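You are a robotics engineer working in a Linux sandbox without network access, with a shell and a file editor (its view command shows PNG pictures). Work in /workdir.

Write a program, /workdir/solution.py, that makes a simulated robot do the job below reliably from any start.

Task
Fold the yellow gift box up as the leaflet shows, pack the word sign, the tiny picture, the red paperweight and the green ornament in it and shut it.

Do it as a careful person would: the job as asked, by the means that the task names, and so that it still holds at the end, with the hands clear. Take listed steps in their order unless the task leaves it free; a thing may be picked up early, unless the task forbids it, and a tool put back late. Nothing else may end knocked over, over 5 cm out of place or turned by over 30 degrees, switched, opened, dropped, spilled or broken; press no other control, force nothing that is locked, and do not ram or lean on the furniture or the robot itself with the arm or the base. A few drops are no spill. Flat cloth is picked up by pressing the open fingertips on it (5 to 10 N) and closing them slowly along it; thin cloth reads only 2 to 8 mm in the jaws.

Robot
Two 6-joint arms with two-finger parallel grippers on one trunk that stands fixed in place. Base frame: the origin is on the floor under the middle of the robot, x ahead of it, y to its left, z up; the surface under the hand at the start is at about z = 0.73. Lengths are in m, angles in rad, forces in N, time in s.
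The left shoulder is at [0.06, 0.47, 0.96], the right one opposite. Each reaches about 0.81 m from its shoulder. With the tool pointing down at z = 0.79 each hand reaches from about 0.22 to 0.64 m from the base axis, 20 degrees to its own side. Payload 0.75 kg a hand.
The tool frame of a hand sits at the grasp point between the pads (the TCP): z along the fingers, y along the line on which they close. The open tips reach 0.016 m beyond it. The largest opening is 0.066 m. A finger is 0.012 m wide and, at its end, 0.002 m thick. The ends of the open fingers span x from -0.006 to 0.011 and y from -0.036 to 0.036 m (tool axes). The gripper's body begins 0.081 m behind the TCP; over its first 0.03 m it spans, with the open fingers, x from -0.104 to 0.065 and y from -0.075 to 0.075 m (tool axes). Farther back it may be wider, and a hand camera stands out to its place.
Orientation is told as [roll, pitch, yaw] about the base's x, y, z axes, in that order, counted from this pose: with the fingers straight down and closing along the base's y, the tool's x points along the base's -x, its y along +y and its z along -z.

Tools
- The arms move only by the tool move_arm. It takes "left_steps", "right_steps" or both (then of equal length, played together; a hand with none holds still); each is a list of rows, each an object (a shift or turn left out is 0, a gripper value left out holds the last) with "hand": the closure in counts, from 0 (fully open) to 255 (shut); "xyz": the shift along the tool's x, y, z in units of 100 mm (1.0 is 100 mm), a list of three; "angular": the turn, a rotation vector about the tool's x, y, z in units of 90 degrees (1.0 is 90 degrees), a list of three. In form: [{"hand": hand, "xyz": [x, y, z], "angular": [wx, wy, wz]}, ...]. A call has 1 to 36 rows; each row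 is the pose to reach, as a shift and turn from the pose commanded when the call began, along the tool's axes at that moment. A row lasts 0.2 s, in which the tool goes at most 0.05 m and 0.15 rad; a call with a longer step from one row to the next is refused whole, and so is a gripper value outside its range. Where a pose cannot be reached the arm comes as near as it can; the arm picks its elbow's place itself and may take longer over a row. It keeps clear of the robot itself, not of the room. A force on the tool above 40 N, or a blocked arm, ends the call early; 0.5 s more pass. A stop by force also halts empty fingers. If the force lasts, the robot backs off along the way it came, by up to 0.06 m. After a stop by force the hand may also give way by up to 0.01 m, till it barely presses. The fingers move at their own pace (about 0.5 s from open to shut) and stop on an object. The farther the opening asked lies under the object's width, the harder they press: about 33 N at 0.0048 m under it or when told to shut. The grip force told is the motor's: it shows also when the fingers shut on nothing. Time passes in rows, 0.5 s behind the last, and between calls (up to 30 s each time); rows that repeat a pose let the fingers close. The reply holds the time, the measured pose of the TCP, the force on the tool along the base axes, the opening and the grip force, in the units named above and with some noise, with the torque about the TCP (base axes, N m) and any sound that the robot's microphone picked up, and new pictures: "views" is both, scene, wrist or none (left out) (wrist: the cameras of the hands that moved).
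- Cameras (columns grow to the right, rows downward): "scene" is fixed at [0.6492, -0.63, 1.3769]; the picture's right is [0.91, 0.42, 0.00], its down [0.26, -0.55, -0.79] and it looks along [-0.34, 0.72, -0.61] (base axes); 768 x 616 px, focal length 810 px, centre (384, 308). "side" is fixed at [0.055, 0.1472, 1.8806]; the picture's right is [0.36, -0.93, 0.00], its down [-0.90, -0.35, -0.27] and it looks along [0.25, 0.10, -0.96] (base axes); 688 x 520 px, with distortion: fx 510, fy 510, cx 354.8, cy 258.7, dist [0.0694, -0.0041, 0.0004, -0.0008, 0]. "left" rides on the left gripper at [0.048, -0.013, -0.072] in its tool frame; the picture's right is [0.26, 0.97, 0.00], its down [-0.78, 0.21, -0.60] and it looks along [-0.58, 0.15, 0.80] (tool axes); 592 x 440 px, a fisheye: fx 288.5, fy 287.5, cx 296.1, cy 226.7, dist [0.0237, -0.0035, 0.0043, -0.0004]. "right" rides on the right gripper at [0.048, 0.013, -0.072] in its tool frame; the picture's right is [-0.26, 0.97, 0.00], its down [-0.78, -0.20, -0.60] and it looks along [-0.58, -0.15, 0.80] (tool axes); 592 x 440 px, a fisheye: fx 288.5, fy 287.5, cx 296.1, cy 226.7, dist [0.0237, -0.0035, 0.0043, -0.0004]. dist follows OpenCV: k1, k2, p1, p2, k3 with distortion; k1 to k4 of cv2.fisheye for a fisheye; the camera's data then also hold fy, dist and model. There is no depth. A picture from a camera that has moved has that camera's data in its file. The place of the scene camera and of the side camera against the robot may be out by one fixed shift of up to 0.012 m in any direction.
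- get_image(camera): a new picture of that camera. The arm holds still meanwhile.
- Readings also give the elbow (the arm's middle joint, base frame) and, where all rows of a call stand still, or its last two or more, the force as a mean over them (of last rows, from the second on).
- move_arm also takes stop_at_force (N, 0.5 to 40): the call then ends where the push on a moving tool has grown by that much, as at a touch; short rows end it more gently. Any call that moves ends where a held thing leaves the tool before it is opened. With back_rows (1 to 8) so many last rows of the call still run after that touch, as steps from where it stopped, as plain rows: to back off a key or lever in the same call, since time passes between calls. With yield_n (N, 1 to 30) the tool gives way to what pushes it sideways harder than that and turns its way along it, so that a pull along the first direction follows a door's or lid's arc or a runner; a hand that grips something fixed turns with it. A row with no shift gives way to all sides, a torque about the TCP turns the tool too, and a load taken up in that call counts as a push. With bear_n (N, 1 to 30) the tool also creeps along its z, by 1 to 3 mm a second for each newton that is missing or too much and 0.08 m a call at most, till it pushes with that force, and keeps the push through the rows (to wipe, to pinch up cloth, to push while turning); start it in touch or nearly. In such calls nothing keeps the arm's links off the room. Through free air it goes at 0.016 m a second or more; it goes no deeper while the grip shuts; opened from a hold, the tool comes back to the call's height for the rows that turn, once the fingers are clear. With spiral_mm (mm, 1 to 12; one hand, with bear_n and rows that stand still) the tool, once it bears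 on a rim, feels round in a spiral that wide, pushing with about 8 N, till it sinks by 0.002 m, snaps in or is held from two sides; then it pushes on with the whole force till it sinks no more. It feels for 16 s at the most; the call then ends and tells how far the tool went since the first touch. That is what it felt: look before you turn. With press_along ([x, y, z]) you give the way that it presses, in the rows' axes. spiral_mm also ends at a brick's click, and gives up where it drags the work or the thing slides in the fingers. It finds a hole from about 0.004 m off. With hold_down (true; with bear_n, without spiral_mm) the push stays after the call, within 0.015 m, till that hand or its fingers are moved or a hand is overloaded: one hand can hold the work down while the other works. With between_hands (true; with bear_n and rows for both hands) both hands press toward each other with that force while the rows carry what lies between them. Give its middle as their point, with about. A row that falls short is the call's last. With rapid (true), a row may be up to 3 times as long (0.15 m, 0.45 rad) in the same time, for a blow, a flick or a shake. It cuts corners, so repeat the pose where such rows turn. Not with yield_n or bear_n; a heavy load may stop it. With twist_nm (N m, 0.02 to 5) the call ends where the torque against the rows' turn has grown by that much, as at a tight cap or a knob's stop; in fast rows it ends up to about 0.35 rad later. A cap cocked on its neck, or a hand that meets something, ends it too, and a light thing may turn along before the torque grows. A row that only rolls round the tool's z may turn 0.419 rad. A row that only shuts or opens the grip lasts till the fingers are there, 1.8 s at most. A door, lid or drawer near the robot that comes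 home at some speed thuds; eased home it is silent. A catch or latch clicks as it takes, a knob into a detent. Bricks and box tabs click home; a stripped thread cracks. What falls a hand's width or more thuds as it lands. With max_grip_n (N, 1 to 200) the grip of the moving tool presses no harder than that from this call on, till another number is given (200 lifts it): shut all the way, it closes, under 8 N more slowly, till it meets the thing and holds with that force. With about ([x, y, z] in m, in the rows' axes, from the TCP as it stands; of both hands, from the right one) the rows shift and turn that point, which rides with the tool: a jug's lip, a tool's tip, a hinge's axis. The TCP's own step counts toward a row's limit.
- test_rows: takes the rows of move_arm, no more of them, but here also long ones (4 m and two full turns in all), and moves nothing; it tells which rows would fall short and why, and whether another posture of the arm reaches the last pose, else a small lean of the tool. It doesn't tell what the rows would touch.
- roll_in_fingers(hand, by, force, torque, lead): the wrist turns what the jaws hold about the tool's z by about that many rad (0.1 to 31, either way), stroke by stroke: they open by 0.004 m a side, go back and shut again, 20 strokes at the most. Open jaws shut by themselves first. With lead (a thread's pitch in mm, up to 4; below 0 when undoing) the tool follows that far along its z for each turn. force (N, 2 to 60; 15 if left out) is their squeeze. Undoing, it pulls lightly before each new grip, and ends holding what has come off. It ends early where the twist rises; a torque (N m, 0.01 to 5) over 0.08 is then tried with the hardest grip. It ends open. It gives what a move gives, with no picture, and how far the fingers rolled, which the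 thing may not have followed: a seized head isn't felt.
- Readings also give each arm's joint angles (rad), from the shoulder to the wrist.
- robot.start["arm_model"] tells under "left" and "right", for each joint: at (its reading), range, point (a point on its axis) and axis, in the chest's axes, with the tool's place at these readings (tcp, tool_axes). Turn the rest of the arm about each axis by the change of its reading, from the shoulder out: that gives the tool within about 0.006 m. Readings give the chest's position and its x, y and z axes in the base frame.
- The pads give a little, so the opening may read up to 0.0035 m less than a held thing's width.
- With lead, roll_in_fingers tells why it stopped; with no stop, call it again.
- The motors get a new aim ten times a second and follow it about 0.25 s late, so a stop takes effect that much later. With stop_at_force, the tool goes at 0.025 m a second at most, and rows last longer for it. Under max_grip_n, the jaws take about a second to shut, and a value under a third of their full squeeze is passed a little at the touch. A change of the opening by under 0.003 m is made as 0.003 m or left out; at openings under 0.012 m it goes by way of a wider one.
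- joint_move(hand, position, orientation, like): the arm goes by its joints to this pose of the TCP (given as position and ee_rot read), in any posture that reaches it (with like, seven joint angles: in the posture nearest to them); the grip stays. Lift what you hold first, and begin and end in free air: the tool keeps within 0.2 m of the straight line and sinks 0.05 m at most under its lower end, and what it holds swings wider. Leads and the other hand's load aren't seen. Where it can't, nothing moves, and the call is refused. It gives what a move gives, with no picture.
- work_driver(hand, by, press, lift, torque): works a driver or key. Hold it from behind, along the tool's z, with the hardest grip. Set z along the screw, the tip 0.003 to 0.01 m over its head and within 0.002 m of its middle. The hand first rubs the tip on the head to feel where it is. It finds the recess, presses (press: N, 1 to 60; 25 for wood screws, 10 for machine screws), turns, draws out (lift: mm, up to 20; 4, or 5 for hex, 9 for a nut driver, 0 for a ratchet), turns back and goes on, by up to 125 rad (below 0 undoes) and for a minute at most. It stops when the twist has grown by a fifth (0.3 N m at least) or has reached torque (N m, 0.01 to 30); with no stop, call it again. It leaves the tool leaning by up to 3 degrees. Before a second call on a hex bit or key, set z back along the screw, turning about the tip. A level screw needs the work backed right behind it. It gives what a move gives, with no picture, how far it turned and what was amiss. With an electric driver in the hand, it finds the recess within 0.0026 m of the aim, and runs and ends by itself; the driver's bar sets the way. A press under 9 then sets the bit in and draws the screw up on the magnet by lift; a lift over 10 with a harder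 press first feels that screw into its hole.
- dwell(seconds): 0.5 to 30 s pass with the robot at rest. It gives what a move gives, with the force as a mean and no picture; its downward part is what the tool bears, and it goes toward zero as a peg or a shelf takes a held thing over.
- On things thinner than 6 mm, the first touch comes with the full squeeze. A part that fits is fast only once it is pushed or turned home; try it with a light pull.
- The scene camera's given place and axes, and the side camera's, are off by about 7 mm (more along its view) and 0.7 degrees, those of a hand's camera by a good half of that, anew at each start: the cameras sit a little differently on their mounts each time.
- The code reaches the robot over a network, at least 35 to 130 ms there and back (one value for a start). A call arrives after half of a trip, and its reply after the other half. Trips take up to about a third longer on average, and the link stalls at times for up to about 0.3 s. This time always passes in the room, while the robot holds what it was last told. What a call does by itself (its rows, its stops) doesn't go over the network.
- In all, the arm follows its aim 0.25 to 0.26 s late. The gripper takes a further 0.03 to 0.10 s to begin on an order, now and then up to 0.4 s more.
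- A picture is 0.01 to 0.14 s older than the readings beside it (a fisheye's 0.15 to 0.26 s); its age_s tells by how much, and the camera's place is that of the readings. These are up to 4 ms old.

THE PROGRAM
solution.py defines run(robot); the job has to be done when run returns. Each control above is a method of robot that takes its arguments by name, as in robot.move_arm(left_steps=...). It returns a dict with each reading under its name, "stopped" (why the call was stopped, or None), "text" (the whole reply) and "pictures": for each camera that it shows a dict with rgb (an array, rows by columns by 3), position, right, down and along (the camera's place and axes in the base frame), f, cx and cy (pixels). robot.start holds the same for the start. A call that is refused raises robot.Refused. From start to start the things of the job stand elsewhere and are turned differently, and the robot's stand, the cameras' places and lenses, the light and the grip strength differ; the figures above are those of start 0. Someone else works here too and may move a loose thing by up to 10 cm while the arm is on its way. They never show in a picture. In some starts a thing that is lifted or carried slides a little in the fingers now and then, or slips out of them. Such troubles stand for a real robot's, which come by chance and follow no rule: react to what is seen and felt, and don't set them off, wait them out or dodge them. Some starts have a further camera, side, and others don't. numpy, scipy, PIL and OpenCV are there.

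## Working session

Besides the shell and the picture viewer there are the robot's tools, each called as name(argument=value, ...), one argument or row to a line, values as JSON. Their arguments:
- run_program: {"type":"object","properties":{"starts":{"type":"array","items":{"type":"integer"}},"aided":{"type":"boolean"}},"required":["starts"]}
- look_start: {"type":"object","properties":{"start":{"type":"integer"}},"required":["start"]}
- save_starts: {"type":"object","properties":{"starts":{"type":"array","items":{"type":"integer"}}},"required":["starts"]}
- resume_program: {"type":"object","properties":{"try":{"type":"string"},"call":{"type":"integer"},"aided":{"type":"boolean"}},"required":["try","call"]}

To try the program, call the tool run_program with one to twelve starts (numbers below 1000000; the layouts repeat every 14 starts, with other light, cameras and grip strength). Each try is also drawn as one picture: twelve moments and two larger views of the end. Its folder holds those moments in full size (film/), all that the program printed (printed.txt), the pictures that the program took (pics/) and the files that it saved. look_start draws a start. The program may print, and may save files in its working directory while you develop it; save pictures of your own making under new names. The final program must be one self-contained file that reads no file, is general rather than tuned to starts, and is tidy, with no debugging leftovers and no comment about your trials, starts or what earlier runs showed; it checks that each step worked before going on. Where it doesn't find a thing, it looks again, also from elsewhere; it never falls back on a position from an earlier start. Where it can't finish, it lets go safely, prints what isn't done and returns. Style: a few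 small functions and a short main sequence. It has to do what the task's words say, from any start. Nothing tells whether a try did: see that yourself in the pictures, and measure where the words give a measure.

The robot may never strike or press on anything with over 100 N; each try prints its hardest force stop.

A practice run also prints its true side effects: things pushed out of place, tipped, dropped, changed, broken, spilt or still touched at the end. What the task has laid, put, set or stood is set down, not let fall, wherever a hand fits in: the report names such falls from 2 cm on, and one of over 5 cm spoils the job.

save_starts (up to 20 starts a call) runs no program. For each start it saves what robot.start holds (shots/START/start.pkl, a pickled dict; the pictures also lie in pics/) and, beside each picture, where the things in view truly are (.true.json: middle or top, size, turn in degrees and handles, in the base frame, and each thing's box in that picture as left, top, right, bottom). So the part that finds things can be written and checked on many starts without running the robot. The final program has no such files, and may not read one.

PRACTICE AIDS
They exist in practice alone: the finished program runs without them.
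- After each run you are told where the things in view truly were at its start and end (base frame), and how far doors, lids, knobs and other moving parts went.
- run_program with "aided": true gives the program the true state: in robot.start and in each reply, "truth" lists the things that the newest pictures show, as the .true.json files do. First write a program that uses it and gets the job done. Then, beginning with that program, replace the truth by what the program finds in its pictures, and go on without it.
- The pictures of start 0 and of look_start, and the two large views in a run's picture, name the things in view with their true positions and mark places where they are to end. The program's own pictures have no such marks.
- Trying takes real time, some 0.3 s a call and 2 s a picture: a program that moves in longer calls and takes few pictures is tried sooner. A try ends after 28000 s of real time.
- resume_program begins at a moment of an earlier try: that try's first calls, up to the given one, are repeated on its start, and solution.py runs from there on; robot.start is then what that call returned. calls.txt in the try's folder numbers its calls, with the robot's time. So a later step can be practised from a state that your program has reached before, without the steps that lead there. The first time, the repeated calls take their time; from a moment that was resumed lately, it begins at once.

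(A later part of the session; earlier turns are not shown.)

```bash
cd /workdir && cat src/p5.py src/p6.py
```

```text
# ---------------------------------------------------------------- seeing the gifts

Gift = namedtuple('Gift', 'length width height symmetry slot parts')
TONES = dict(red=(0.77, -0.09, -0.98), green=(-0.44, -0.37, -0.39), blue=(-0.18, 0.26, -0.59), white=(0.05, -0.08, -0.15),
             brown=(0.21, -0.15, -0.97), black=(-0.1, -0.13, -0.88), tan=(0.22, -0.33, -0.44), shade=(0.22, -0.31, -0.81),
             pink=(0.5, -0.06, -0.4))
BOARD = 9.0


def lump(colour, x, y, foot, top, low, high, corners=4):
    """A part of a gift: its colour and its corners, from its half sizes at the foot and at the top."""
    angles = np.arange(0.5, corners) * 360 / corners
    ring = np.c_[cos(angles), sin(angles)] / cos(180 / corners)
    return colour, np.vstack([np.insert(ring * size + (x, y), 2, z, 1) for size, z in ((foot, low), (top, high))])


GIFTS = {
    'word sign': Gift(84, 26, 22, 180, (-21, -26), [lump('brown', 0, 0, (42, 13), (42, 13), 0, 12)]
                      + [lump('white', x, 0, 9, 6.5, 12, 22) for x in (-28.5, -9.5, 9.5, 28.5)]),
    'tiny picture': Gift(52, 52, 19, 180, (-30, 26), [lump('tan', 0, 0, 26, 26, 0, 19), lump('shade', 0, 0, 21, 21, 18, 19)]
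                         + [lump('white' if x == y else 'blue', x, y, 8, 6.5, 10, 16) for x, y in product((-9.5, 9.5), repeat=2)]),
    'red paperweight': Gift(36, 36, 24, 90, (45, -20), [lump('red', 0, 0, 18, 13.5, 0, 24), lump('pink', 0, 0, 13.5, 13.5, 23, 24)]),
    'green ornament': Gift(46, 46, 22, 15, (36, 30), [lump('green', 0, 0, 23, 23, 0, 12, 24), lump('black', 0, 0, 9, 6.5, 12, 22)])}


class Place(Frame):
    """Where a gift stands, how high (mm) its foot is, and how well a picture bore that out, from 0 to 1."""

    def __init__(self, x, y, yaw=0, floor=BOARD, score=0):
        super().__init__(x, y, yaw)
        self.floor, self.score = floor, score

    def solid(self, gift):
        """Points on the edges and faces of the gift."""
        return self.point(np.vstack([np.linspace(a, b, 12) for _, corners in gift.parts for a, b in product(corners[::1 + len(corners) // 24], repeat=2)])
                          + Z * self.floor)


def stencil(gift, yaw, eye, cell, half):
    """The gift as it is seen from the eye (mm from its foot): 1 around it, and from 2 on its colours."""
    colours, labels = list(dict(gift.parts)), np.zeros((2 * half + 1,) * 2, np.uint8)
    for colour, corners in gift.parts:
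        corners = corners @ turn(Z, yaw).T
        corners = eye + (corners - eye) * (15 - eye[2]) / (corners[:, 2:] - eye[2])
        labels[painted(labels.shape, [convex(corners[:, :2] / cell + half)]) > 0] = 2 + colours.index(colour)
    return labels + ((cv2.distanceTransform(np.uint8(labels == 0), cv2.DIST_L2, 3) * cell <= 6) & (labels == 0))


def match(view, gift, near, reach, cell, yaws):
    """The place within reach (mm) of another where the gift best explains the view, and the tone around it."""
    frame, half, weights = Frame(near.x, near.y, 0), int(64 / cell), (1, 1, 0.25)
    steps = np.arange(-half - int(reach / cell), half + int(reach / cell) + 1) * cell
    grid = frame.point(np.stack(np.broadcast_arrays(steps, steps[:, None], near.floor + 15), -1))
    uv = view.project(grid)
    shown = sample(view.clear, uv) > 0.5
    tones = sample(view.tones, uv) * shown[..., None]
    image, best = np.float32(np.dstack([tones, tones ** 2 @ weights, shown])), (Place(near.x, near.y), np.zeros(3))
    expected = np.array([TONES[colour] for colour in dict(gift.parts)])[:, None, None]
    for yaw in yaws:
        labels = stencil(gift, yaw, frame.local(view.camera()[:3, 3]) - Z * near.floor, cell, half)
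        sums = np.array([cv2.filter2D(image, -1, np.float32(labels == k))[half:-half, half:-half] for k in range(1, len(expected) + 2)])
        counts, whole = sums[..., 4] + 1, sums.sum(0)
        means, size = sums[..., :3] / counts[..., None], counts.sum(0)
        plain = whole[..., :3] ** 2 @ weights / size
        explained = ((means ** 2 @ weights * counts).sum(0) - plain) / (whole[..., 3] - plain + 0.02 * size)
        off = np.min([(((means[1:] - expected * depth) / (0.45, 0.45, 1.2)) ** 2).sum(-1).mean(0) for depth in (1, 0.6)], 0)
        score = explained * np.exp(-off / 2) * np.minimum(1, size / np.count_nonzero(labels) / 0.8)
        at = np.unravel_index(score.argmax(), score.shape)
        if score[at] > best[0].score:
            best = Place(*grid[half:, half:][at][:2], yaw, near.floor, score[at]), means[0][at]
    return best


def spot_gift(view, gift, near, reach):
    """Finds a gift within reach (mm) of a place. The tone around it tells whether it stands on card, wood or the board."""
    place, (_, blue, light) = match(view, gift, near, reach, 2, range(0, gift.symmetry, 15))
    place.floor = CARD if blue < -0.42 else 0 if light > -0.35 else BOARD
    for reach, cell, step in ((12, 1, 4), (4, 0.5, 1.5)):
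        place = match(view, gift, place, reach, cell, place.yaw + step * np.arange(-2, 3))[0]
    return place


# ---------------------------------------------------------------- moving about and looking

# Ways to look at a point: the camera's height, and the hand's tilt, swing and roll.
SURVEY = [(0.25, 5, 0, 0), (0.18, 0, 50, 15), (0.17, 10, -50, -15), (0.16, 0, 0, 25), (0.16, 15, 20, -25), (0.16, 0, -20, 0)]
LOOKS = [(0.22, 5, 0, 0), (0.18, 28, 20, 0), (0.3, 10, -25, 0), (0.3, 20, 25, 0), (0.34, 0, 0, 0)]
Hold = namedtuple('Hold', 'worth arm pose finger hull')


def vantage(arm, target, height, tilt, swing, roll):
    """The tool's pose from which the hand's camera sees the target well."""
    outward = unit((target - arm.shoulder) * (1, 1, 0))
    R = turn(outward, roll) @ lean(turn(Z, swing) @ outward, tilt)
    ray = R @ (-sin(18), 0, cos(18))
    T = pose(target + ray * height / ray[2] - R @ (0.048, 0, -0.072), R)
    wrist = backed(T, 200)[:3, 3] - arm.shoulder
    beyond = max(0, norm(wrist[:2]) - np.sqrt(0.575 ** 2 - wrist[2] ** 2))
    return moved(T, -unit(wrist * (1, 1, 0)) * beyond * 1000)


class Job(Rig):
    """The robot, with what it knows of the box, the table and the gifts, and the hold that it has on the box."""

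    def __init__(self, robot):
        super().__init__(robot)
        self.box, self.table, self.around, self.gifts, self.hold = Box(0.35, 0.1, 0, {}), None, [], {}, None

    def fly(self, arm, T, grip=None, rest=1):
        """Goes to a pose by the joints, in an arch where that keeps the hand clearer of everything."""
        if arm.astray:
            self.regain(arm)
        things = cloud(self.box.standing(), *self.around, *self.other(arm).hull())
        start, end = arm.q + arm.offset, arm.joints(T)
        shares = np.linspace(0, 1, int(max(np.abs(end - start).max() / 0.09, gap(arm.pose, T)[0] / 0.035)) + 2)[1:]
        routes = []
        for height in (0, 40, 80, 130):
            route = [moved(arm.chain(start + (end - start) * t)[0], Z * height * min(1, 4 * t, 4 - 4 * t)) for t in shares]
            hulls, room = arm.sweep(route, arm.opening)
            if hulls is not None:
                room = min(30, room + 20, distance(things, hulls), (hulls[..., 2].min() - TABLE) * 1000)
            routes.append((room - height / 50, route))
        room, route = max(routes, key=lambda option: option[0])
        if 0 <= room < 6:
            raise Trouble('the %s hand has no free way' % arm.name)
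        self.go(arm, *route, step=45, grip=grip, rest=rest)

    def park(self, arm):
        T = pose([0.3, -0.3 * arm.side, 0.98], DOWN)
        if max(gap(arm.pose, T)) > 0.05:
            self.fly(arm, T)

    def descend(self, arm, T, grip, slanting=False):
        """Comes to 5 mm short of a pose, from above or along the fingers."""
        short = [backed(T, mm) if slanting else moved(T, Z * mm) for mm in (75, 20, 5)]
        self.fly(arm, short[0], grip)
        self.go(arm, short[1])
        self.go(arm, short[2], step=5)

    def rise(self, arm, mm=70):
        T = arm.pose
        self.go(arm, T, step=6, rest=0)
        self.go(arm, moved(T, Z * mm), step=20)

    def skim(self, arm, poses, forces, grip, finger, hair=1.2):
        """Feels for the table and takes a fingertip through the poses a hair (mm) above it. Gives the lift (mm) that this took."""
        self.descend(arm, poses[0], grip)
        self.bear(arm, [moved(poses[0], Z * h) for h in (3, 1, 0, -1, -2)], [-Z * f for f in (0, 0, 1, 2.5, 4)], finger)
        floor = arm.point(finger)[2]
        for lift in np.arange(-0.8, 3, 0.4):
            self.bear(arm, [moved(poses[0], Z * lift)], [0 * Z])
            if arm.point(finger)[2] > floor + 0.0004:
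                break
        for T, force in zip(poses[1:], forces):
            self.bear(arm, [moved(T, Z * lift)], [force], finger)
            lift += np.clip(hair - (arm.point(finger)[2] - floor) * 1000 + (arm.force > 25), -0.7, 1) / 2
        return lift

    def press(self, hold, force, against=0):
        """Presses the base down with a fingertip, and holds against what the other hand will do."""
        self.hold = hold
        self.descend(hold.arm, hold.pose, 0)
        steps = (3, 0, 0), (1, 0, 0), (0, 0.2, 0), (0, 0.5, 0), (0, 0.8, 0), (0, 1, 0), (0, 1, 0.5), (0, 1, 1)
        self.bear(hold.arm, [moved(hold.pose, Z * h) for h, _, _ in steps], [against * u - Z * force * t for _, t, u in steps], hold.finger)

    def clamp(self, arm, T, opening=46):
        """Takes card by its faces."""
        self.descend(arm, T, opening, slanting=True)
        self.go(arm, T, step=3)
        self.go(arm, T, grip=0, rest=3, free=False)
        if not 0.7 < arm.opening < 14:
            raise Trouble('the %s hand missed the card' % arm.name)

    def pinch(self, hold):
        """Takes hold of a wall. As each pinch works the front wall's tabs up in their slots, they are pressed home first."""
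        finger = toe(hold.pose)
        _, y, height = self.box.local(apply(hold.pose, finger / 1000))
        if y < -60:
            self.press(hold._replace(pose=moved(hold.pose, self.box.way(Y + Z * (43 - height))), finger=finger), 12)
            self.rise(hold.arm, 30)
        self.hold = hold
        self.clamp(hold.arm, hold.pose)

    def weigh_down(self, force):
        self.bear(self.hold.arm, [self.hold.pose] * 3, [-Z * force * share / 3 for share in (1, 2, 3)])

    def work(self, arm, poses, forces, finger=TIP):
        """Moves a hand against the forces, while the other one weighs the box down and holds against them."""
        other = self.hold.arm
        orders = {arm: arm.orders(poses, forces, finger),
                  other: other.orders([self.hold.pose] * len(poses), [-force * (1, 1, 0) - Z * 14 for force in forces])}
        self.play({hand: Q + Q[-1:] for hand, Q in orders.items()})

    def withdraw(self, arm):
        """Opens the jaws off any card, draws the hand back along its fingers and parks it."""
        if arm.astray:
            self.regain(arm)
        T = arm.pose
        if T[2, 3] < TABLE + 0.2:
            self.go(arm, T, grip=max(arm.opening + 8, 30) if arm.opening > 0.7 else 0, rest=2, free=False)
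            ways = backed(T, 70), moved(T, Z * 70), moved(T, Z * 60 + unit(arm.shoulder - T[:3, 3]) * 25), T
            self.go(arm, max(ways, key=lambda away: arm.sweep([away], 30)[1] > 0))
        self.park(arm)

    def let_go(self):
        """Takes both hands off the box, the one that holds it last."""
        holder, self.hold = self.hold and self.hold.arm, None
        for arm in sorted(self.arms, key=lambda arm: arm is holder):
            self.withdraw(arm)

    def snap(self, arm):
        return View(self.call('get_image', camera=arm.name)['pictures'][arm.name], self.arms, arm)

    def look(self, arm, target, *way):
        self.fly(arm, vantage(arm, target, *way), OPEN, rest=2)
        return self.snap(arm)

    def overview(self):
        """Views from the fixed cameras."""
        cameras = [name for name in self.robot.start['pictures'] if name not in HANDS]
        return [View(self.call('get_image', camera=name)['pictures'][name], self.arms) for name in cameras]

    def survey(self):
        """Finds the flat blank and what stands around it, and learns the arms' errors from views of it."""
        for _ in range(3):
            self.let_go()
            self.box, views = search(self.box, self.overview(), range(-180, 180, 4)), []
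            for arm in self.arms:
                arm.offset, arm.mount = np.zeros((2, 6))
                for way in SURVEY:
                    views.append(self.look(arm, self.box.point(-Y * 30 * arm.side), *way))
                    if len(views) == 1:
                        self.box = search(self.box, views, self.box.yaw + np.arange(-12, 13, 3))
                    radii = (40, 30, 20, 12, 6, 3, 2) if way is SURVEY[0] else (20, 10, 5, 2)
                    self.box, share = calibrate(self.box, views, self.arms[:self.arms.index(arm) + 1], radii)
                self.park(arm)
            if share > 0.85:
                self.table = Table(views)
                self.around = self.table.tall + self.table.low
                return
        raise Trouble('the flat box is not to be seen')

    def observe(self, expected={}):
        """Looks where the box is now and how far these creases are folded, from more sides if that is in doubt."""
        spot = np.mean([PANELS[name].outline.mean(0) for name in expected or ['base']], 0) / 2
        free = [arm for arm in self.arms if not self.hold or arm is not self.hold.arm]
        box, views, likely = self.box, [], {name: (angle, self.box.angles[name]) for name, angle in expected.items()}
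        for arm, way in zip(free * 5, LOOKS):
            try:
                views.append(self.look(arm, box.point((*spot, 20)), *way))
            except Trouble:
                continue
            if len(free) > 1:
                self.park(arm)
            if len(views) < 2:
                continue
            guesses = [self.box.bent(expected), self.box][:1 + bool(expected)]
            found = [recognise(guess, views, likely) for guess in guesses]
            if max(certainty(box, views) for box in found) < 0.75:
                found += [recognise(search(guess, views, guess.yaw + np.arange(-60, 61, 4)), views, likely) for guess in guesses]
            box = max(found, key=lambda box: agreement(box, views))
            if certainty(box, views) > 0.62 and not any(doubtful(box, views, name) for name in expected):
                break
        if len(views) < 2 or certainty(box, views) < 0.5:
            raise Trouble('the box is not to be made out')
        self.box = box


# ---------------------------------------------------------------- planning

Plan = namedtuple('Plan', 'worth arm choice hold')
NO_PLAN = Plan(0, None, None, None)
# Points about which the flat blank can be turned, and points of its edge that can be pushed, with the way into it.
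PIVOTS = [(x, y) for x in (-105, -50, 0, 50, 105) for y in (-90, -45, 0, 45, 90, 150, 210)] + [(-60, -135), (0, -135), (60, -135)]
PUSHES = [(x * s, y, way * (s, 1, 1)) for s in (1, -1)
          for x, y, way in ((112.5, 190, -X), (112.5, 160, -X), (82, -138, -X), (50, 273, -Y), (48, -157.4, Y))]


def presses(job, box, arm, spots):
    """The ways for an arm to press the base down at one of the spots."""
    things, outward = cloud(box.standing(), *job.around), -box.local(arm.shoulder) * (1, 1, 0)
    for (rank, spot), tilt, swing, spin in product(enumerate(spots), (10, 25, 40), (0, -35, 35, -70, 70), (0, -45, 45, 90)):
        R = lean(turn(Z, swing) @ outward, tilt) @ turn(Z, spin)
        T = box.tool((*spot, CARD), R, toe(R))
        hulls, room = arm.sweep([T, moved(T, Z * 75)], 0)
        if room > 3:
            cost = rank + tilt / 15 + abs(swing) / 70 + abs(spin) / 90
            yield Hold(min(room, 25, 2 * distance(things, hulls)) - cost, arm, T, toe(R), hulls[0])


def astride(box, name, spot, into, flip, cant=0):
    """The tool's pose with the fingertips on both faces of a panel at a spot, entered along a direction in the panel."""
    M = folded(box.angles)[name]
    return box.tool(apply(M, (*spot, CARD / 2)), M[:3, :3] @ aim(into, np.cross(into, Z) * flip) @ turn(Y, cant), TIP)


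def pinches(job, box, arm, spots, angles, moves=(np.eye(4),)):
    """The ways for an arm to pinch a wall at one of the spots, (wall, x, y), and of the angles, and to make these moves with it."""
    things = cloud(box.standing(('left side', 'right side', 'front', 'top', 'inner', 'left front ear', 'right front ear')), *job.around)
    for (rank, (name, *spot)), angle, flip, cant in product(enumerate(spots), angles, (1, -1), (0, -20, 20, -35, 35, -50, 50)):
        T = astride(box.bent({name: angle}), name, spot, -PANELS[name].way, flip, cant)
        T = moved(T, box.way(Y * 3.5 * (name == 'front')))
        hulls, room = arm.sweep([moved(T, Z * 90), backed(T, 60)] + [move @ T for move in moves], 30)
        if room > 3:
            yield Hold(min(room, 25, 2 * distance(things, hulls)) - rank - abs(cant) / 15 - (angle - angles[0]) / 3, arm, T, TIP, hulls[2])


def plan(job, options, holds, spared=()):
    """Picks an arm, one of the options (cost, choice, poses, opening) for it and a hold for the other arm, with most room."""
    things, best = cloud(*job.around, *spared), NO_PLAN
    for arm in job.arms:
        ways = []
        for cost, choice, poses, opening in options:
            hulls, room = arm.sweep(poses, opening)
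            if room - cost > best.worth:
                ways.append((min(room, 25, 2 * distance(things, hulls)) - cost, choice, hulls))
        other = job.other(arm)
        grips = sorted(holds(other) if ways else [], key=lambda hold: -hold.worth)
        for worth, choice, hulls in sorted(ways, key=lambda way: -way[0])[:12]:
            swept = cloud(*hulls)
            for hold in grips:
                bonus = (worth + hold.worth) / 10
                if min(worth, hold.worth) + bonus <= best.worth:
                    break
                room = min(worth, hold.worth, distance(swept, hold.hull) - 12)
                if room > 0 and room + bonus > best.worth:
                    best = Plan(room + bonus, arm, choice, hold)
    return best


def route_to(job, goal):
    """Places for the box on its way to a goal, clear of the things on the table."""
    box, routes = job.box, []
    start, change = np.array([box.x, box.y, box.yaw]), np.array([goal.x - box.x, goal.y - box.y, goal.yaw - box.yaw])
    for x, y in product((0, -0.03, 0.03), (0, 0.03, -0.03, 0.06)):
        route = [box.at(*start + change * t + np.array([x, y, 0]) * sin(180 * t)) for t in np.linspace(0, 1, 7)]
        routes.append((min(15, *map(job.table.room_for, route[1:])) - 50 * np.hypot(x, y), route))
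    return max(routes, key=lambda option: option[0])[1]


def carry(job, goal):
    """Slides the box towards a goal by a wall, as far as one grip reaches."""
    box, route = job.box, route_to(job, goal)
    walls = [([(name, 104 * side_of(name), y) for y in (0, 20, -20) for name in SIDES if box.angles[name] > 60], (88, 96))]
    if box.angles['front'] > 75:
        walls.insert(0, ([('front', x, -92) for x in (0, 30, -30)], [90]))
    for last, wall in sorted(product(range(len(route), 1, -1), walls), key=lambda option: 2.5 * walls.index(option[1]) - option[0]):
        moves = [place.T @ inv(box.T) for place in route[:last]]
        holds = [hold for arm in job.arms for hold in pinches(job, box, arm, *wall, moves)]
        if holds:
            break
    else:
        raise Trouble('the box cannot be moved')
    hold = max(holds, key=lambda hold: hold.worth)
    job.pinch(hold)
    job.go(hold.arm, *[moved(move @ hold.pose, Z * 2) for move in moves], moves[-1] @ hold.pose, step=10, free=False)
    job.box = route[last - 1]


def swivelled(box, pivot, degrees):
    place = Frame(box.x, box.y, box.yaw + degrees)
    return box.at(*(box.point((*pivot, 0)) - place.way((*pivot, 0)) / 1000)[:2], place.yaw)


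def plan_swivel(job, goal):
    """The way to turn the flat blank about one fingertip, pushing an edge with another, that ends nearest a goal."""
    box = job.box
    pivots = [(x, y) for x, y in PIVOTS if abs(x) < 86 or y > 115 or box.angles[SIDES[x < 0]] < 5]
    routes = [(pivot, [swivelled(box, pivot, a) for a in np.linspace(0, angle, 13)]) for pivot, angle in product(pivots, np.r_[-50:-5:6, 8:51:6])]
    routes.sort(key=lambda option: norm(np.divide(gap(option[1][-1].T, goal.T), (0.1, 1))) + option[1][-1].under_shelf())
    for pivot, route in routes:
        if min(map(job.table.room_for, route[::3])) < min(8, job.table.room_for(box) - 3):
            continue
        options = []
        for (x, y, inward), (swing, tilt), spin in product(PUSHES, ((0, 30), (0, 20), (90, 30), (-90, 30)), (0, 90, -90, 180)):
            if np.cross((x - pivot[0], y - pivot[1], 0), inward)[2] * np.sign(route[-1].yaw - box.yaw) > 120:
                R = lean(turn(Z, swing) @ -inward, tilt) @ turn(Z, spin)
                tips = [(box, (x, y, 0) - inward * 12)] + [(place, (x, y, 0) - inward * 2) for place in route]
                poses = [place.tool(tip, R, toe(R)) for place, tip in tips]
                options.append(((30 - tilt) / 2 + abs(swing) / 15, (route, poses, inward, toe(R)), poses[::4] + poses[-1:], 0))
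        found = plan(job, options, lambda arm: presses(job, box, arm, [pivot]))
        if found.worth > 8:
            return found
    raise Trouble('the flat box cannot be turned')


def swivel(job, goal, moves):
    """Turns the flat blank towards a goal. The pushing fingertip never leads its hand, so that it cannot dig into the table."""
    _, arm, (route, poses, inward, finger), hold = plan_swivel(job, goal)
    job.press(hold, 10)
    job.skim(arm, poses, [place.way(inward * 2) for place in route], 0, finger, 1.1 - 0.3 * moves)
    job.go(arm, moved(arm.pose, route[-1].way(Z * 3 - inward * 8)), step=4, free=False)
    job.rise(arm)
    job.box = route[-1]


def settle(job, planner, station, enough=np.inf):
    """Gives a step's plan. Unless the hands have enough room as it is, the box is first brought to a station, or near it."""
    shifts = product((0, -15, 15, -30, 30), (0, 15, -15, 30, -30), (0, 7, -7, 14, -14))
    goals = [(norm((x, y, 2.5 * yaw)), job.box.at(*np.add(station, (x / 1000, y / 1000, yaw)))) for x, y, yaw in shifts]
    goals.sort(key=lambda option: option[0] + 3 * max(0, 15 - job.table.room_for(option[1])))
    goal = next((goal for least in (8, 0) for _, goal in goals[:60] if planner(goal).worth > least), None)
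    for moves in range(5 if goal else 0):
        found, near = planner(job.box), norm(np.divide(gap(job.box.T, goal.T), (0.012, 0.06))) < 1 + moves / 2
        if found.worth > (0 if near else enough):
            return found
        if max(job.box.angles[name] for name in SIDES) > 60:
            carry(job, goal)
        else:
            swivel(job, goal, moves)
        job.let_go()
        job.observe()
    raise Trouble('there is no place where both hands reach the box')
```

```bash
cd /workdir && cat src/p7.py src/p9.py
```

```text
# ---------------------------------------------------------------- folding the walls

# Places of the box (x, y, yaw) at which both arms can do a step.
STATIONS = {'sides': (0.364, 0.13, -60), 'ears': (0.36, 0.14, -28), 'left front ear': (0.44, 0.168, -26),
            'front': (0.358, 0.078, -22), 'lid': (0.328, 0.13, -18), 'pack': (0.315, 0.08, -42)}
# How a fingertip steps under the blank's edge: the blank's angle, the finger's tilt, cant and swing, and its distance from the crease.
PRISE = [(0, 7, 0, 12, 210.5), (4, 7, 0, 12, 210.5), (5, 18, 20, 12, 210.5), (6, 30, 20, -15, 210.5), (8, 30, 0, 0, 204.5)]
# A fingertip's way (y, z) from under the front wall till that stands.
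STAND = [(-178, 7), (-151, 7), (-148, 13), (-142, 21), (-135, 29), (-127, 36), (-118, 42), (-108, 46), (-99, 44), (-93, 36), (-87, 28),
         (-80, 23), (-74, 26), (-74, 28)]
# The leading fingertip's way while it rolls the inner wall over and down: y, z, opening, tilt, push, press.
ROLL = [(-140, 42, 60, 12, 0, 0), (-122, 51, 60, 12, 0, 0), (-106, 60, 60, 12, 1, 0), (-91, 66, 60, 12, 2, 0), (-77, 68, 60, 12, 3, 0),
        (-65, 68, 60, 12, 3, 1), (-55, 64, 60, 12, 3, 2), (-47, 57, 60, 12, 3, 4), (-42, 49, 60, 12, 2, 5), (-41, 42, 54, 12, 1, 6),
        (-41, 36, 46, 12, 0, 7), (-42, 30, 40, 12, 0, 6), (-44, 24, 33, 10, 0, 6), (-44, 18, 33, 6, 0, 5), (-43, 13, 33, 2, 0, 4),
        (-43, 8, 33, 0, 0, 4)]
# The same for an inner wall that is already bent over: the trailing finger first brings the front wall upright.
REROLL = [(-62, 62, 66, 28, 0, 0), (-47, 58, 66, 28, 0, 0), (-31, 55, 66, 28, 2, 0), (-15, 54, 66, 28, 4, 0), (-25, 47, 54, 27, 5, 0),
          (-34, 41, 43, 25, 5, 2), (-41, 35, 34, 21, 5, 5), (-42, 29, 30, 16, 4, 6), (-43, 23, 30, 11, 3, 6), (-43, 18, 30, 6, 3, 5),
          (-43, 13, 30, 2, 2, 4), (-43, 8, 30, 0, 1, 4)]


def opposite(name):
    return SIDES[1 - SIDES.index(name)]


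def prise_stroke(box, name, y, flip, hand, angles):
    """The poses that take the far edge of the blank up round a side's crease, and the fingertip's corner that does it."""
    far, way = Flap(opposite(name), y), PANELS[name].way
    far.crease, poses = Flap(name, y).crease, []
    corner = fingertip(lean(way, 0, Y * flip), -way, 56) + X * 6 * flip * hand * side_of(name)
    for a in angles:
        tilt, cant, swing, radius = (np.interp(a, *np.transpose(PRISE)[[0, k]]) for k in (1, 2, 3, 4))
        R = turn(Z, swing * hand) @ turn(way, -cant * hand) @ lean(way, tilt, Y * flip)
        poses.append(box.tool(far.under(a, radius), R, corner))
    return poses, [box.way(far.out(a)) for a in angles], corner


def plan_prise(job, box, name):
    if box.under_shelf():
        return NO_PLAN
    plans = []
    for y in (0, -25, 25, -50, 50):
        options = [(abs(y) / 25, (y, *choice), prise_stroke(box, name, y, *choice, (0, 5, 6, 8, 24, 40))[0], 56)
                   for choice in product((1, -1), repeat=2)]
        plans.append(plan(job, options, lambda arm: presses(job, box, arm, [(102 * side_of(name), y)])))
        if plans[-1].worth > 20:
            break
    return max(plans, key=lambda found: found.worth)


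def prise_side(job, name, tried):
    """Holds a side down and opens the rest of the blank like a book, so that the side stays a little up afterwards.

    One corner of a fingertip pushes on the far edge and lifts it by friction; then the other corner steps under it.
    """
    _, arm, choice, hold = settle(job, lambda box: plan_prise(job, box, name), STATIONS['sides'], 17)
    angles = np.r_[[0] * 7, 0:3:0.3, 3:4:0.5, 4:6:0.1, 6:8:0.25, 8:41:2]
    poses, ways, corner = prise_stroke(job.box, name, *choice, angles)
    seating = np.r_[1.5, 3, 6, 6, 4, 2, 1, [0] * len(angles)]
    forces = [Z * (min(a, 0.8) - press) - way * np.interp(a, (6, 8), (5, 2)) for a, way, press in zip(angles, ways, seating)]
    job.press(hold, 20, against=ways[0] * 3)
    nearing = [moved(poses[0], ways[0] * mm) for mm in np.r_[np.linspace(8, 0, 4), 0, 0]]
    lift = job.skim(arm, nearing, [forces[7] * share for share in (0, 0, 0.2, 0.6, 1)], 56, corner)
    poses, more = [moved(T, Z * (lift - 1)) for T in poses], 0
    for part in np.array_split(range(len(poses)), 16):
        job.bear(arm, [poses[i] for i in part], [forces[i] - ways[i] * more * (angles[i] < 6) for i in part], corner)
        if arm.squeeze > 0.4 or angles[part[0]] == 0:
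            more = np.clip(more + 2.5 - arm.squeeze, -2, 5)
    job.wait(8)
    job.bear(arm, poses[:-17:-2], forces[:-17:-2], corner)
    job.go(arm, moved(arm.pose, ways[0] * 25), step=5, rest=0)
    job.rise(arm, 50)
    job.let_go()


def side_stroke(box, flap, R, first=0, last=155):
    """The poses and forces that push a side wall far over, and the fingertip that does it."""
    angles, finger = np.r_[7, 7, 12:135:10, 137:last + 1:4.5], fingertip(R, -flap.inward, 36)
    angles = angles[angles > first - 25]
    tips = [np.maximum(flap.under(a, flap.length) - flap.out(max(a, 72)) * min(10, 5 + a / 12), (-np.inf, -np.inf, 2.5)) for a in angles]
    forces = [flap.out(a + 90) * np.interp(a, (0, 80, 130, 152), (0, 4, 5, 10)) + flap.inward * np.interp(a, (30, 80), (4, 0)) for a in angles]
    return [box.tool(tip, R, finger) for tip in tips], [box.way(force) * (a > first) for a, force in zip(angles, forces)], finger


def plan_side(job, box, name):
    plans = []
    for end in (1, -1):
        options = []
        for y, tilt, swing, flip in product((10, 30), (12, 24, 36), (0, -25, 25), (1, -1)):
            flap = Flap(name, y * end)
            R = turn(Z, swing) @ lean(flap.inward, tilt, Y * flip)
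            poses = side_stroke(box, flap, R)[0]
            options.append((y / 20 + tilt / 12 + abs(swing) / 8, (flap, R), [backed(poses[0], 75)] + poses[::4] + poses[-1:], 36))
        spots = [(x * side_of(name), y * end) for y in (0, -20) for x in (-10, -35)]
        plans.append(plan(job, options, lambda arm: presses(job, box, arm, spots)))
    return max(plans, key=lambda found: found.worth)


def fold_side(job, name, tried):
    """Gets a finger under a side wall and holds it far over, so that it springs back to upright."""
    _, arm, (flap, R), hold = settle(job, lambda box: plan_side(job, box, name), STATIONS['sides'], 17)
    poses, forces, finger = side_stroke(job.box, flap, R, job.box.angles[name] - 10, 155 + 5 * tried)
    outward = job.box.way(-flap.inward)
    start = moved(poses[0], outward * 9)
    job.press(hold, 22, against=outward * 4)
    job.descend(arm, start, 36, slanting=True)
    job.go(arm, start, step=3, free=False)
    job.bear(arm, [blend(start, poses[0], 0.5), poses[0]] + poses[:-5], [0 * Z, forces[0] / 3] + forces[:-5], finger)
    for T, force in zip(poses[-5:], forces[-5:]):
        if arm.force < 27:
            job.bear(arm, [T], [force], finger)
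    job.wait(20)
    job.go(arm, *[moved(arm.pose, outward * mm + Z * h) for mm, h in ((30, 10), (40, 70))], step=10)
    job.let_go()


def ear_stroke(box, name, R, last=145):
    """The poses and forces that push an ear far round, low down."""
    side, first = PANELS[name].parent, box.angles[name]
    angles = np.r_[first, first, first, np.linspace(first, last, 16)]
    places = [folded({side: min(90, box.angles[side] + 4), name: a})[name] for a in angles]
    tips = np.array([apply(M, (97 * side_of(name), 101 * PANELS[name].way[1], -3)) for M in places])
    tips[:3] += np.outer((1, 0.65, 0.3), 34 * PANELS[side].way if first < 0 else -21 * places[0][:3, 2])
    return [box.tool(tip, R, TIP) for tip in tips], [box.way(M[:3, 2]) * max(a - max(first, 0), 0) / 80 for M, a in zip(places, angles)]


def plan_ear(job, box, name):
    s, end, options = side_of(name), PANELS[name].way[1], []
    for swing, tilt, spin in product((0, -20, 20, 30), (40, 47), (0, 180, 90)):
        R = lean(turn(Z, swing * s * end) @ Y * -end, tilt) @ turn(Z, spin)
        poses = ear_stroke(box, name, R)[0]
        options.append(((tilt - 40) / 5 + swing ** 2 / 100 + 10 * (spin == 90), R, [backed(poses[0], 75)] + poses[::6] + poses[-1:], 0))
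    spots = [(x * s, y * end) for x, y in ((0, -20), (-35, -20), (0, -45), (-35, -45), (0, 10))]
    return plan(job, options, lambda arm: presses(job, box, arm, spots))


def fold_ear(job, name, tried):
    _, arm, R, hold = settle(job, lambda box: plan_ear(job, box, name), STATIONS.get(name, STATIONS['ears']))
    job.press(hold, 18)
    poses, forces = ear_stroke(job.box, name, R, min(145 + 9 * tried, 165))
    job.descend(arm, poses[0], 0, slanting=True)
    job.go(arm, poses[0], step=3)
    job.bear(arm, poses, forces)
    job.wait(15)
    job.go(arm, *poses[-2:-9:-1], step=8, rest=0)
    job.rise(arm, 50)
    job.let_go()


def stand_stroke(box, R):
    return [box.tool((-30, y, z), R, toe(R)) for y, z in STAND]


def roll_stroke(box, x, flip):
    """The stages of rolling the inner wall over, and their poses."""
    stages = REROLL if box.angles['top'] + box.angles['inner'] > 55 else ROLL
    axes = [lean(Y, tilt, X * flip) for _, _, _, tilt, _, _ in stages]
    return stages, [box.tool((x, y, z), R, fingertip(R, Y, opening)) for (y, z, opening, *_), R in zip(stages, axes)]


def squeezing(box, x, flip, y, tilt):
    return box.tool((x, y, 8), lean(Y, tilt, X * flip), TIP)


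def plan_front(job, box):
    options = []
    for x, flip, swing in product((-15, 0, 12), (1, -1), (20, 35, 0)):
        R = lean(turn(Z, swing) @ Y, 45)
        stand, roll = stand_stroke(box, R), roll_stroke(box, x, flip)[1]
        poses = stand[::3] + [blend(stand[-1], roll[0], 0.5)] + roll[::3] + [squeezing(box, x, flip, -62, -4)]
        options.append((abs(swing - 20) / 10 + (x + 15) / 8, (x, R, flip), poses, 60))
    spots = [('left side', -110, y) for y in (20, 30, 10)]
    return plan(job, options, lambda arm: pinches(job, box, arm, spots, [87], [np.eye(4), box.tipped(230, 6)]))


def stand_front(job, arm, R):
    """Tips the box to get a finger under the front wall, and holds that wall upright so that its crease sets."""
    box, hold, poses = job.box, job.hold, stand_stroke(job.box, R)
    job.go(hold.arm, box.tipped(230, 6) @ hold.pose, step=5, free=False)
    job.descend(arm, poses[0], 0, slanting=True)
    job.go(arm, *poses[:2], step=5, free=False)
    job.go(hold.arm, hold.pose, step=5, free=False)
    job.weigh_down(14)
    job.work(arm, poses[2:], [box.way(Y * np.interp(y, (-150, -100, -73), (0, 2, 6.5))) for y, _ in STAND[2:]], toe(R))
    job.wait(20)
    back = [moved(poses[-1], box.way(-Y * mm)) for mm in (0, 5, 12, 22, 34, 55, 75)]
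    job.work(arm, back, [box.way(Y * f) for f in (6, 4, 2, 1, 0, 0, 0)], toe(R))
    job.go(arm, moved(back[-1], Z * 60))


def latch_front(job, arm, x, flip):
    """Rolls the inner wall over and down, squeezes it against the front wall and rocks it till its tabs click."""
    box, (stages, poses), job.heard = job.box, roll_stroke(job.box, x, flip), ''
    job.descend(arm, poses[0], stages[0][2])
    for T, (_, _, arm.grip, _, push, press) in zip(poses, stages):
        job.work(arm, [T], [box.way(Y * push - Z * press)])
    arm.grip = 0
    job.work(arm, [squeezing(box, x, flip, y, 0) for y in (-59, -61, -62, -62)], [0 * Z] * 4)
    for tilt in (12, -2, 12, -2, 15, -4, 15, 0):
        if 'click' not in job.heard:
            job.work(arm, [squeezing(box, x, flip, -65, tilt)] * 3, [0 * Z] * 3)
    job.work(arm, [squeezing(box, x, flip, -66, 0)] * 3, [0 * Z] * 3)
    job.go(arm, arm.pose, grip=OPEN, rest=4, free=False)
    job.rise(arm, 60)


def fold_front(job, name, tried):
    _, arm, (x, R, flip), hold = settle(job, lambda box: plan_front(job, box), STATIONS['front'])
    job.pinch(hold)
    if job.box.angles['front'] < 35:
        stand_front(job, arm, R)
    else:
        job.weigh_down(14)
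    job.observe({'front': 53, 'top': job.box.angles['top'], 'inner': job.box.angles['inner']})
    if job.box.angles['front'] < 35:
        raise Trouble('the front wall did not come up')
    latch_front(job, arm, x, flip)
    job.let_go()


# ---------------------------------------------------------------- the job

def attempt(job, step, name, tried, expected):
    """Does a step, which should leave the expected angles, and looks what came of it."""
    try:
        step(job, name, tried)
    except Trouble as trouble:
        print('%s: %s' % (name, trouble))
        job.let_go()
    job.observe(expected)


def insist(job, step, name, least, expected):
    """Repeats a step till the pictures show a crease folded that far."""
    tried = 0
    while job.box.angles[name] < least * (1 - 0.025 * min(tried, 5)):
        if tried == 7:
            raise Trouble('the crease of the %s is not folded' % name)
        attempt(job, step, name, tried, expected)
        tried += 1


def fold_sides(job):
    for name in SIDES:
        insist(job, prise_side, name, 9, {name: 15, opposite(name): job.box.angles[opposite(name)]})
    for name in sorted(SIDES, key=lambda name: -plan_side(job, job.box, name).worth):
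        insist(job, fold_side, name, 84, {name: 93, name.replace('side', 'front ear'): -40, name.replace('side', 'back ear'): -40})


def fold_ears(job):
    for name in ('right front ear', 'right back ear', 'left back ear', 'left front ear'):
        insist(job, fold_ear, name, 86 if 'back' in name else 77, {name: 88, PANELS[name].parent: 86})


def fold_front_wall(job):
    insist(job, fold_front, 'front', 80, {'front': 89, 'top': 80, 'inner': 99})
    job.box = job.box.bent({'front': 89, 'top': 80, 'inner': 99, 'left front ear': 90, 'right front ear': 90, **dict.fromkeys(SIDES, 88)})


def fold_lid(job):
    insist(job, raise_lid, 'back', 33, {'back': 47, 'lid': 11})
    for name, least in (('left wing', 65), ('right wing', 65), ('tuck', 47)):
        insist(job, turn_flap, name, least, {'back': job.box.angles['back'], 'lid': job.box.angles['lid'], name: least + 15})
    for name in ('left wing', 'right wing'):
        insist(job, mash_wing, name, 89, {'back': 12, 'lid': 0, name: 97})


def shut(job):
    for tried in range(6):
        attempt(job, shut_lid, 'lid', tried, {'back': 87, 'lid': 92, 'tuck': 86})
        if lid_ajar(job.box) < 3:
            return
    raise Trouble('the lid does not stay shut')


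def run(robot):
    job, steps = Job(robot), [Job.survey, fold_sides, fold_ears, fold_front_wall, fold_lid, pack, shut]
    try:
        while steps:
            steps[0](job)
            steps.pop(0)
    except Trouble as trouble:
        print('Not done: %s (%s).' % (', '.join(step.__name__.replace('_', ' ') for step in steps), trouble))
        with suppress(Trouble):
            job.let_go()
```

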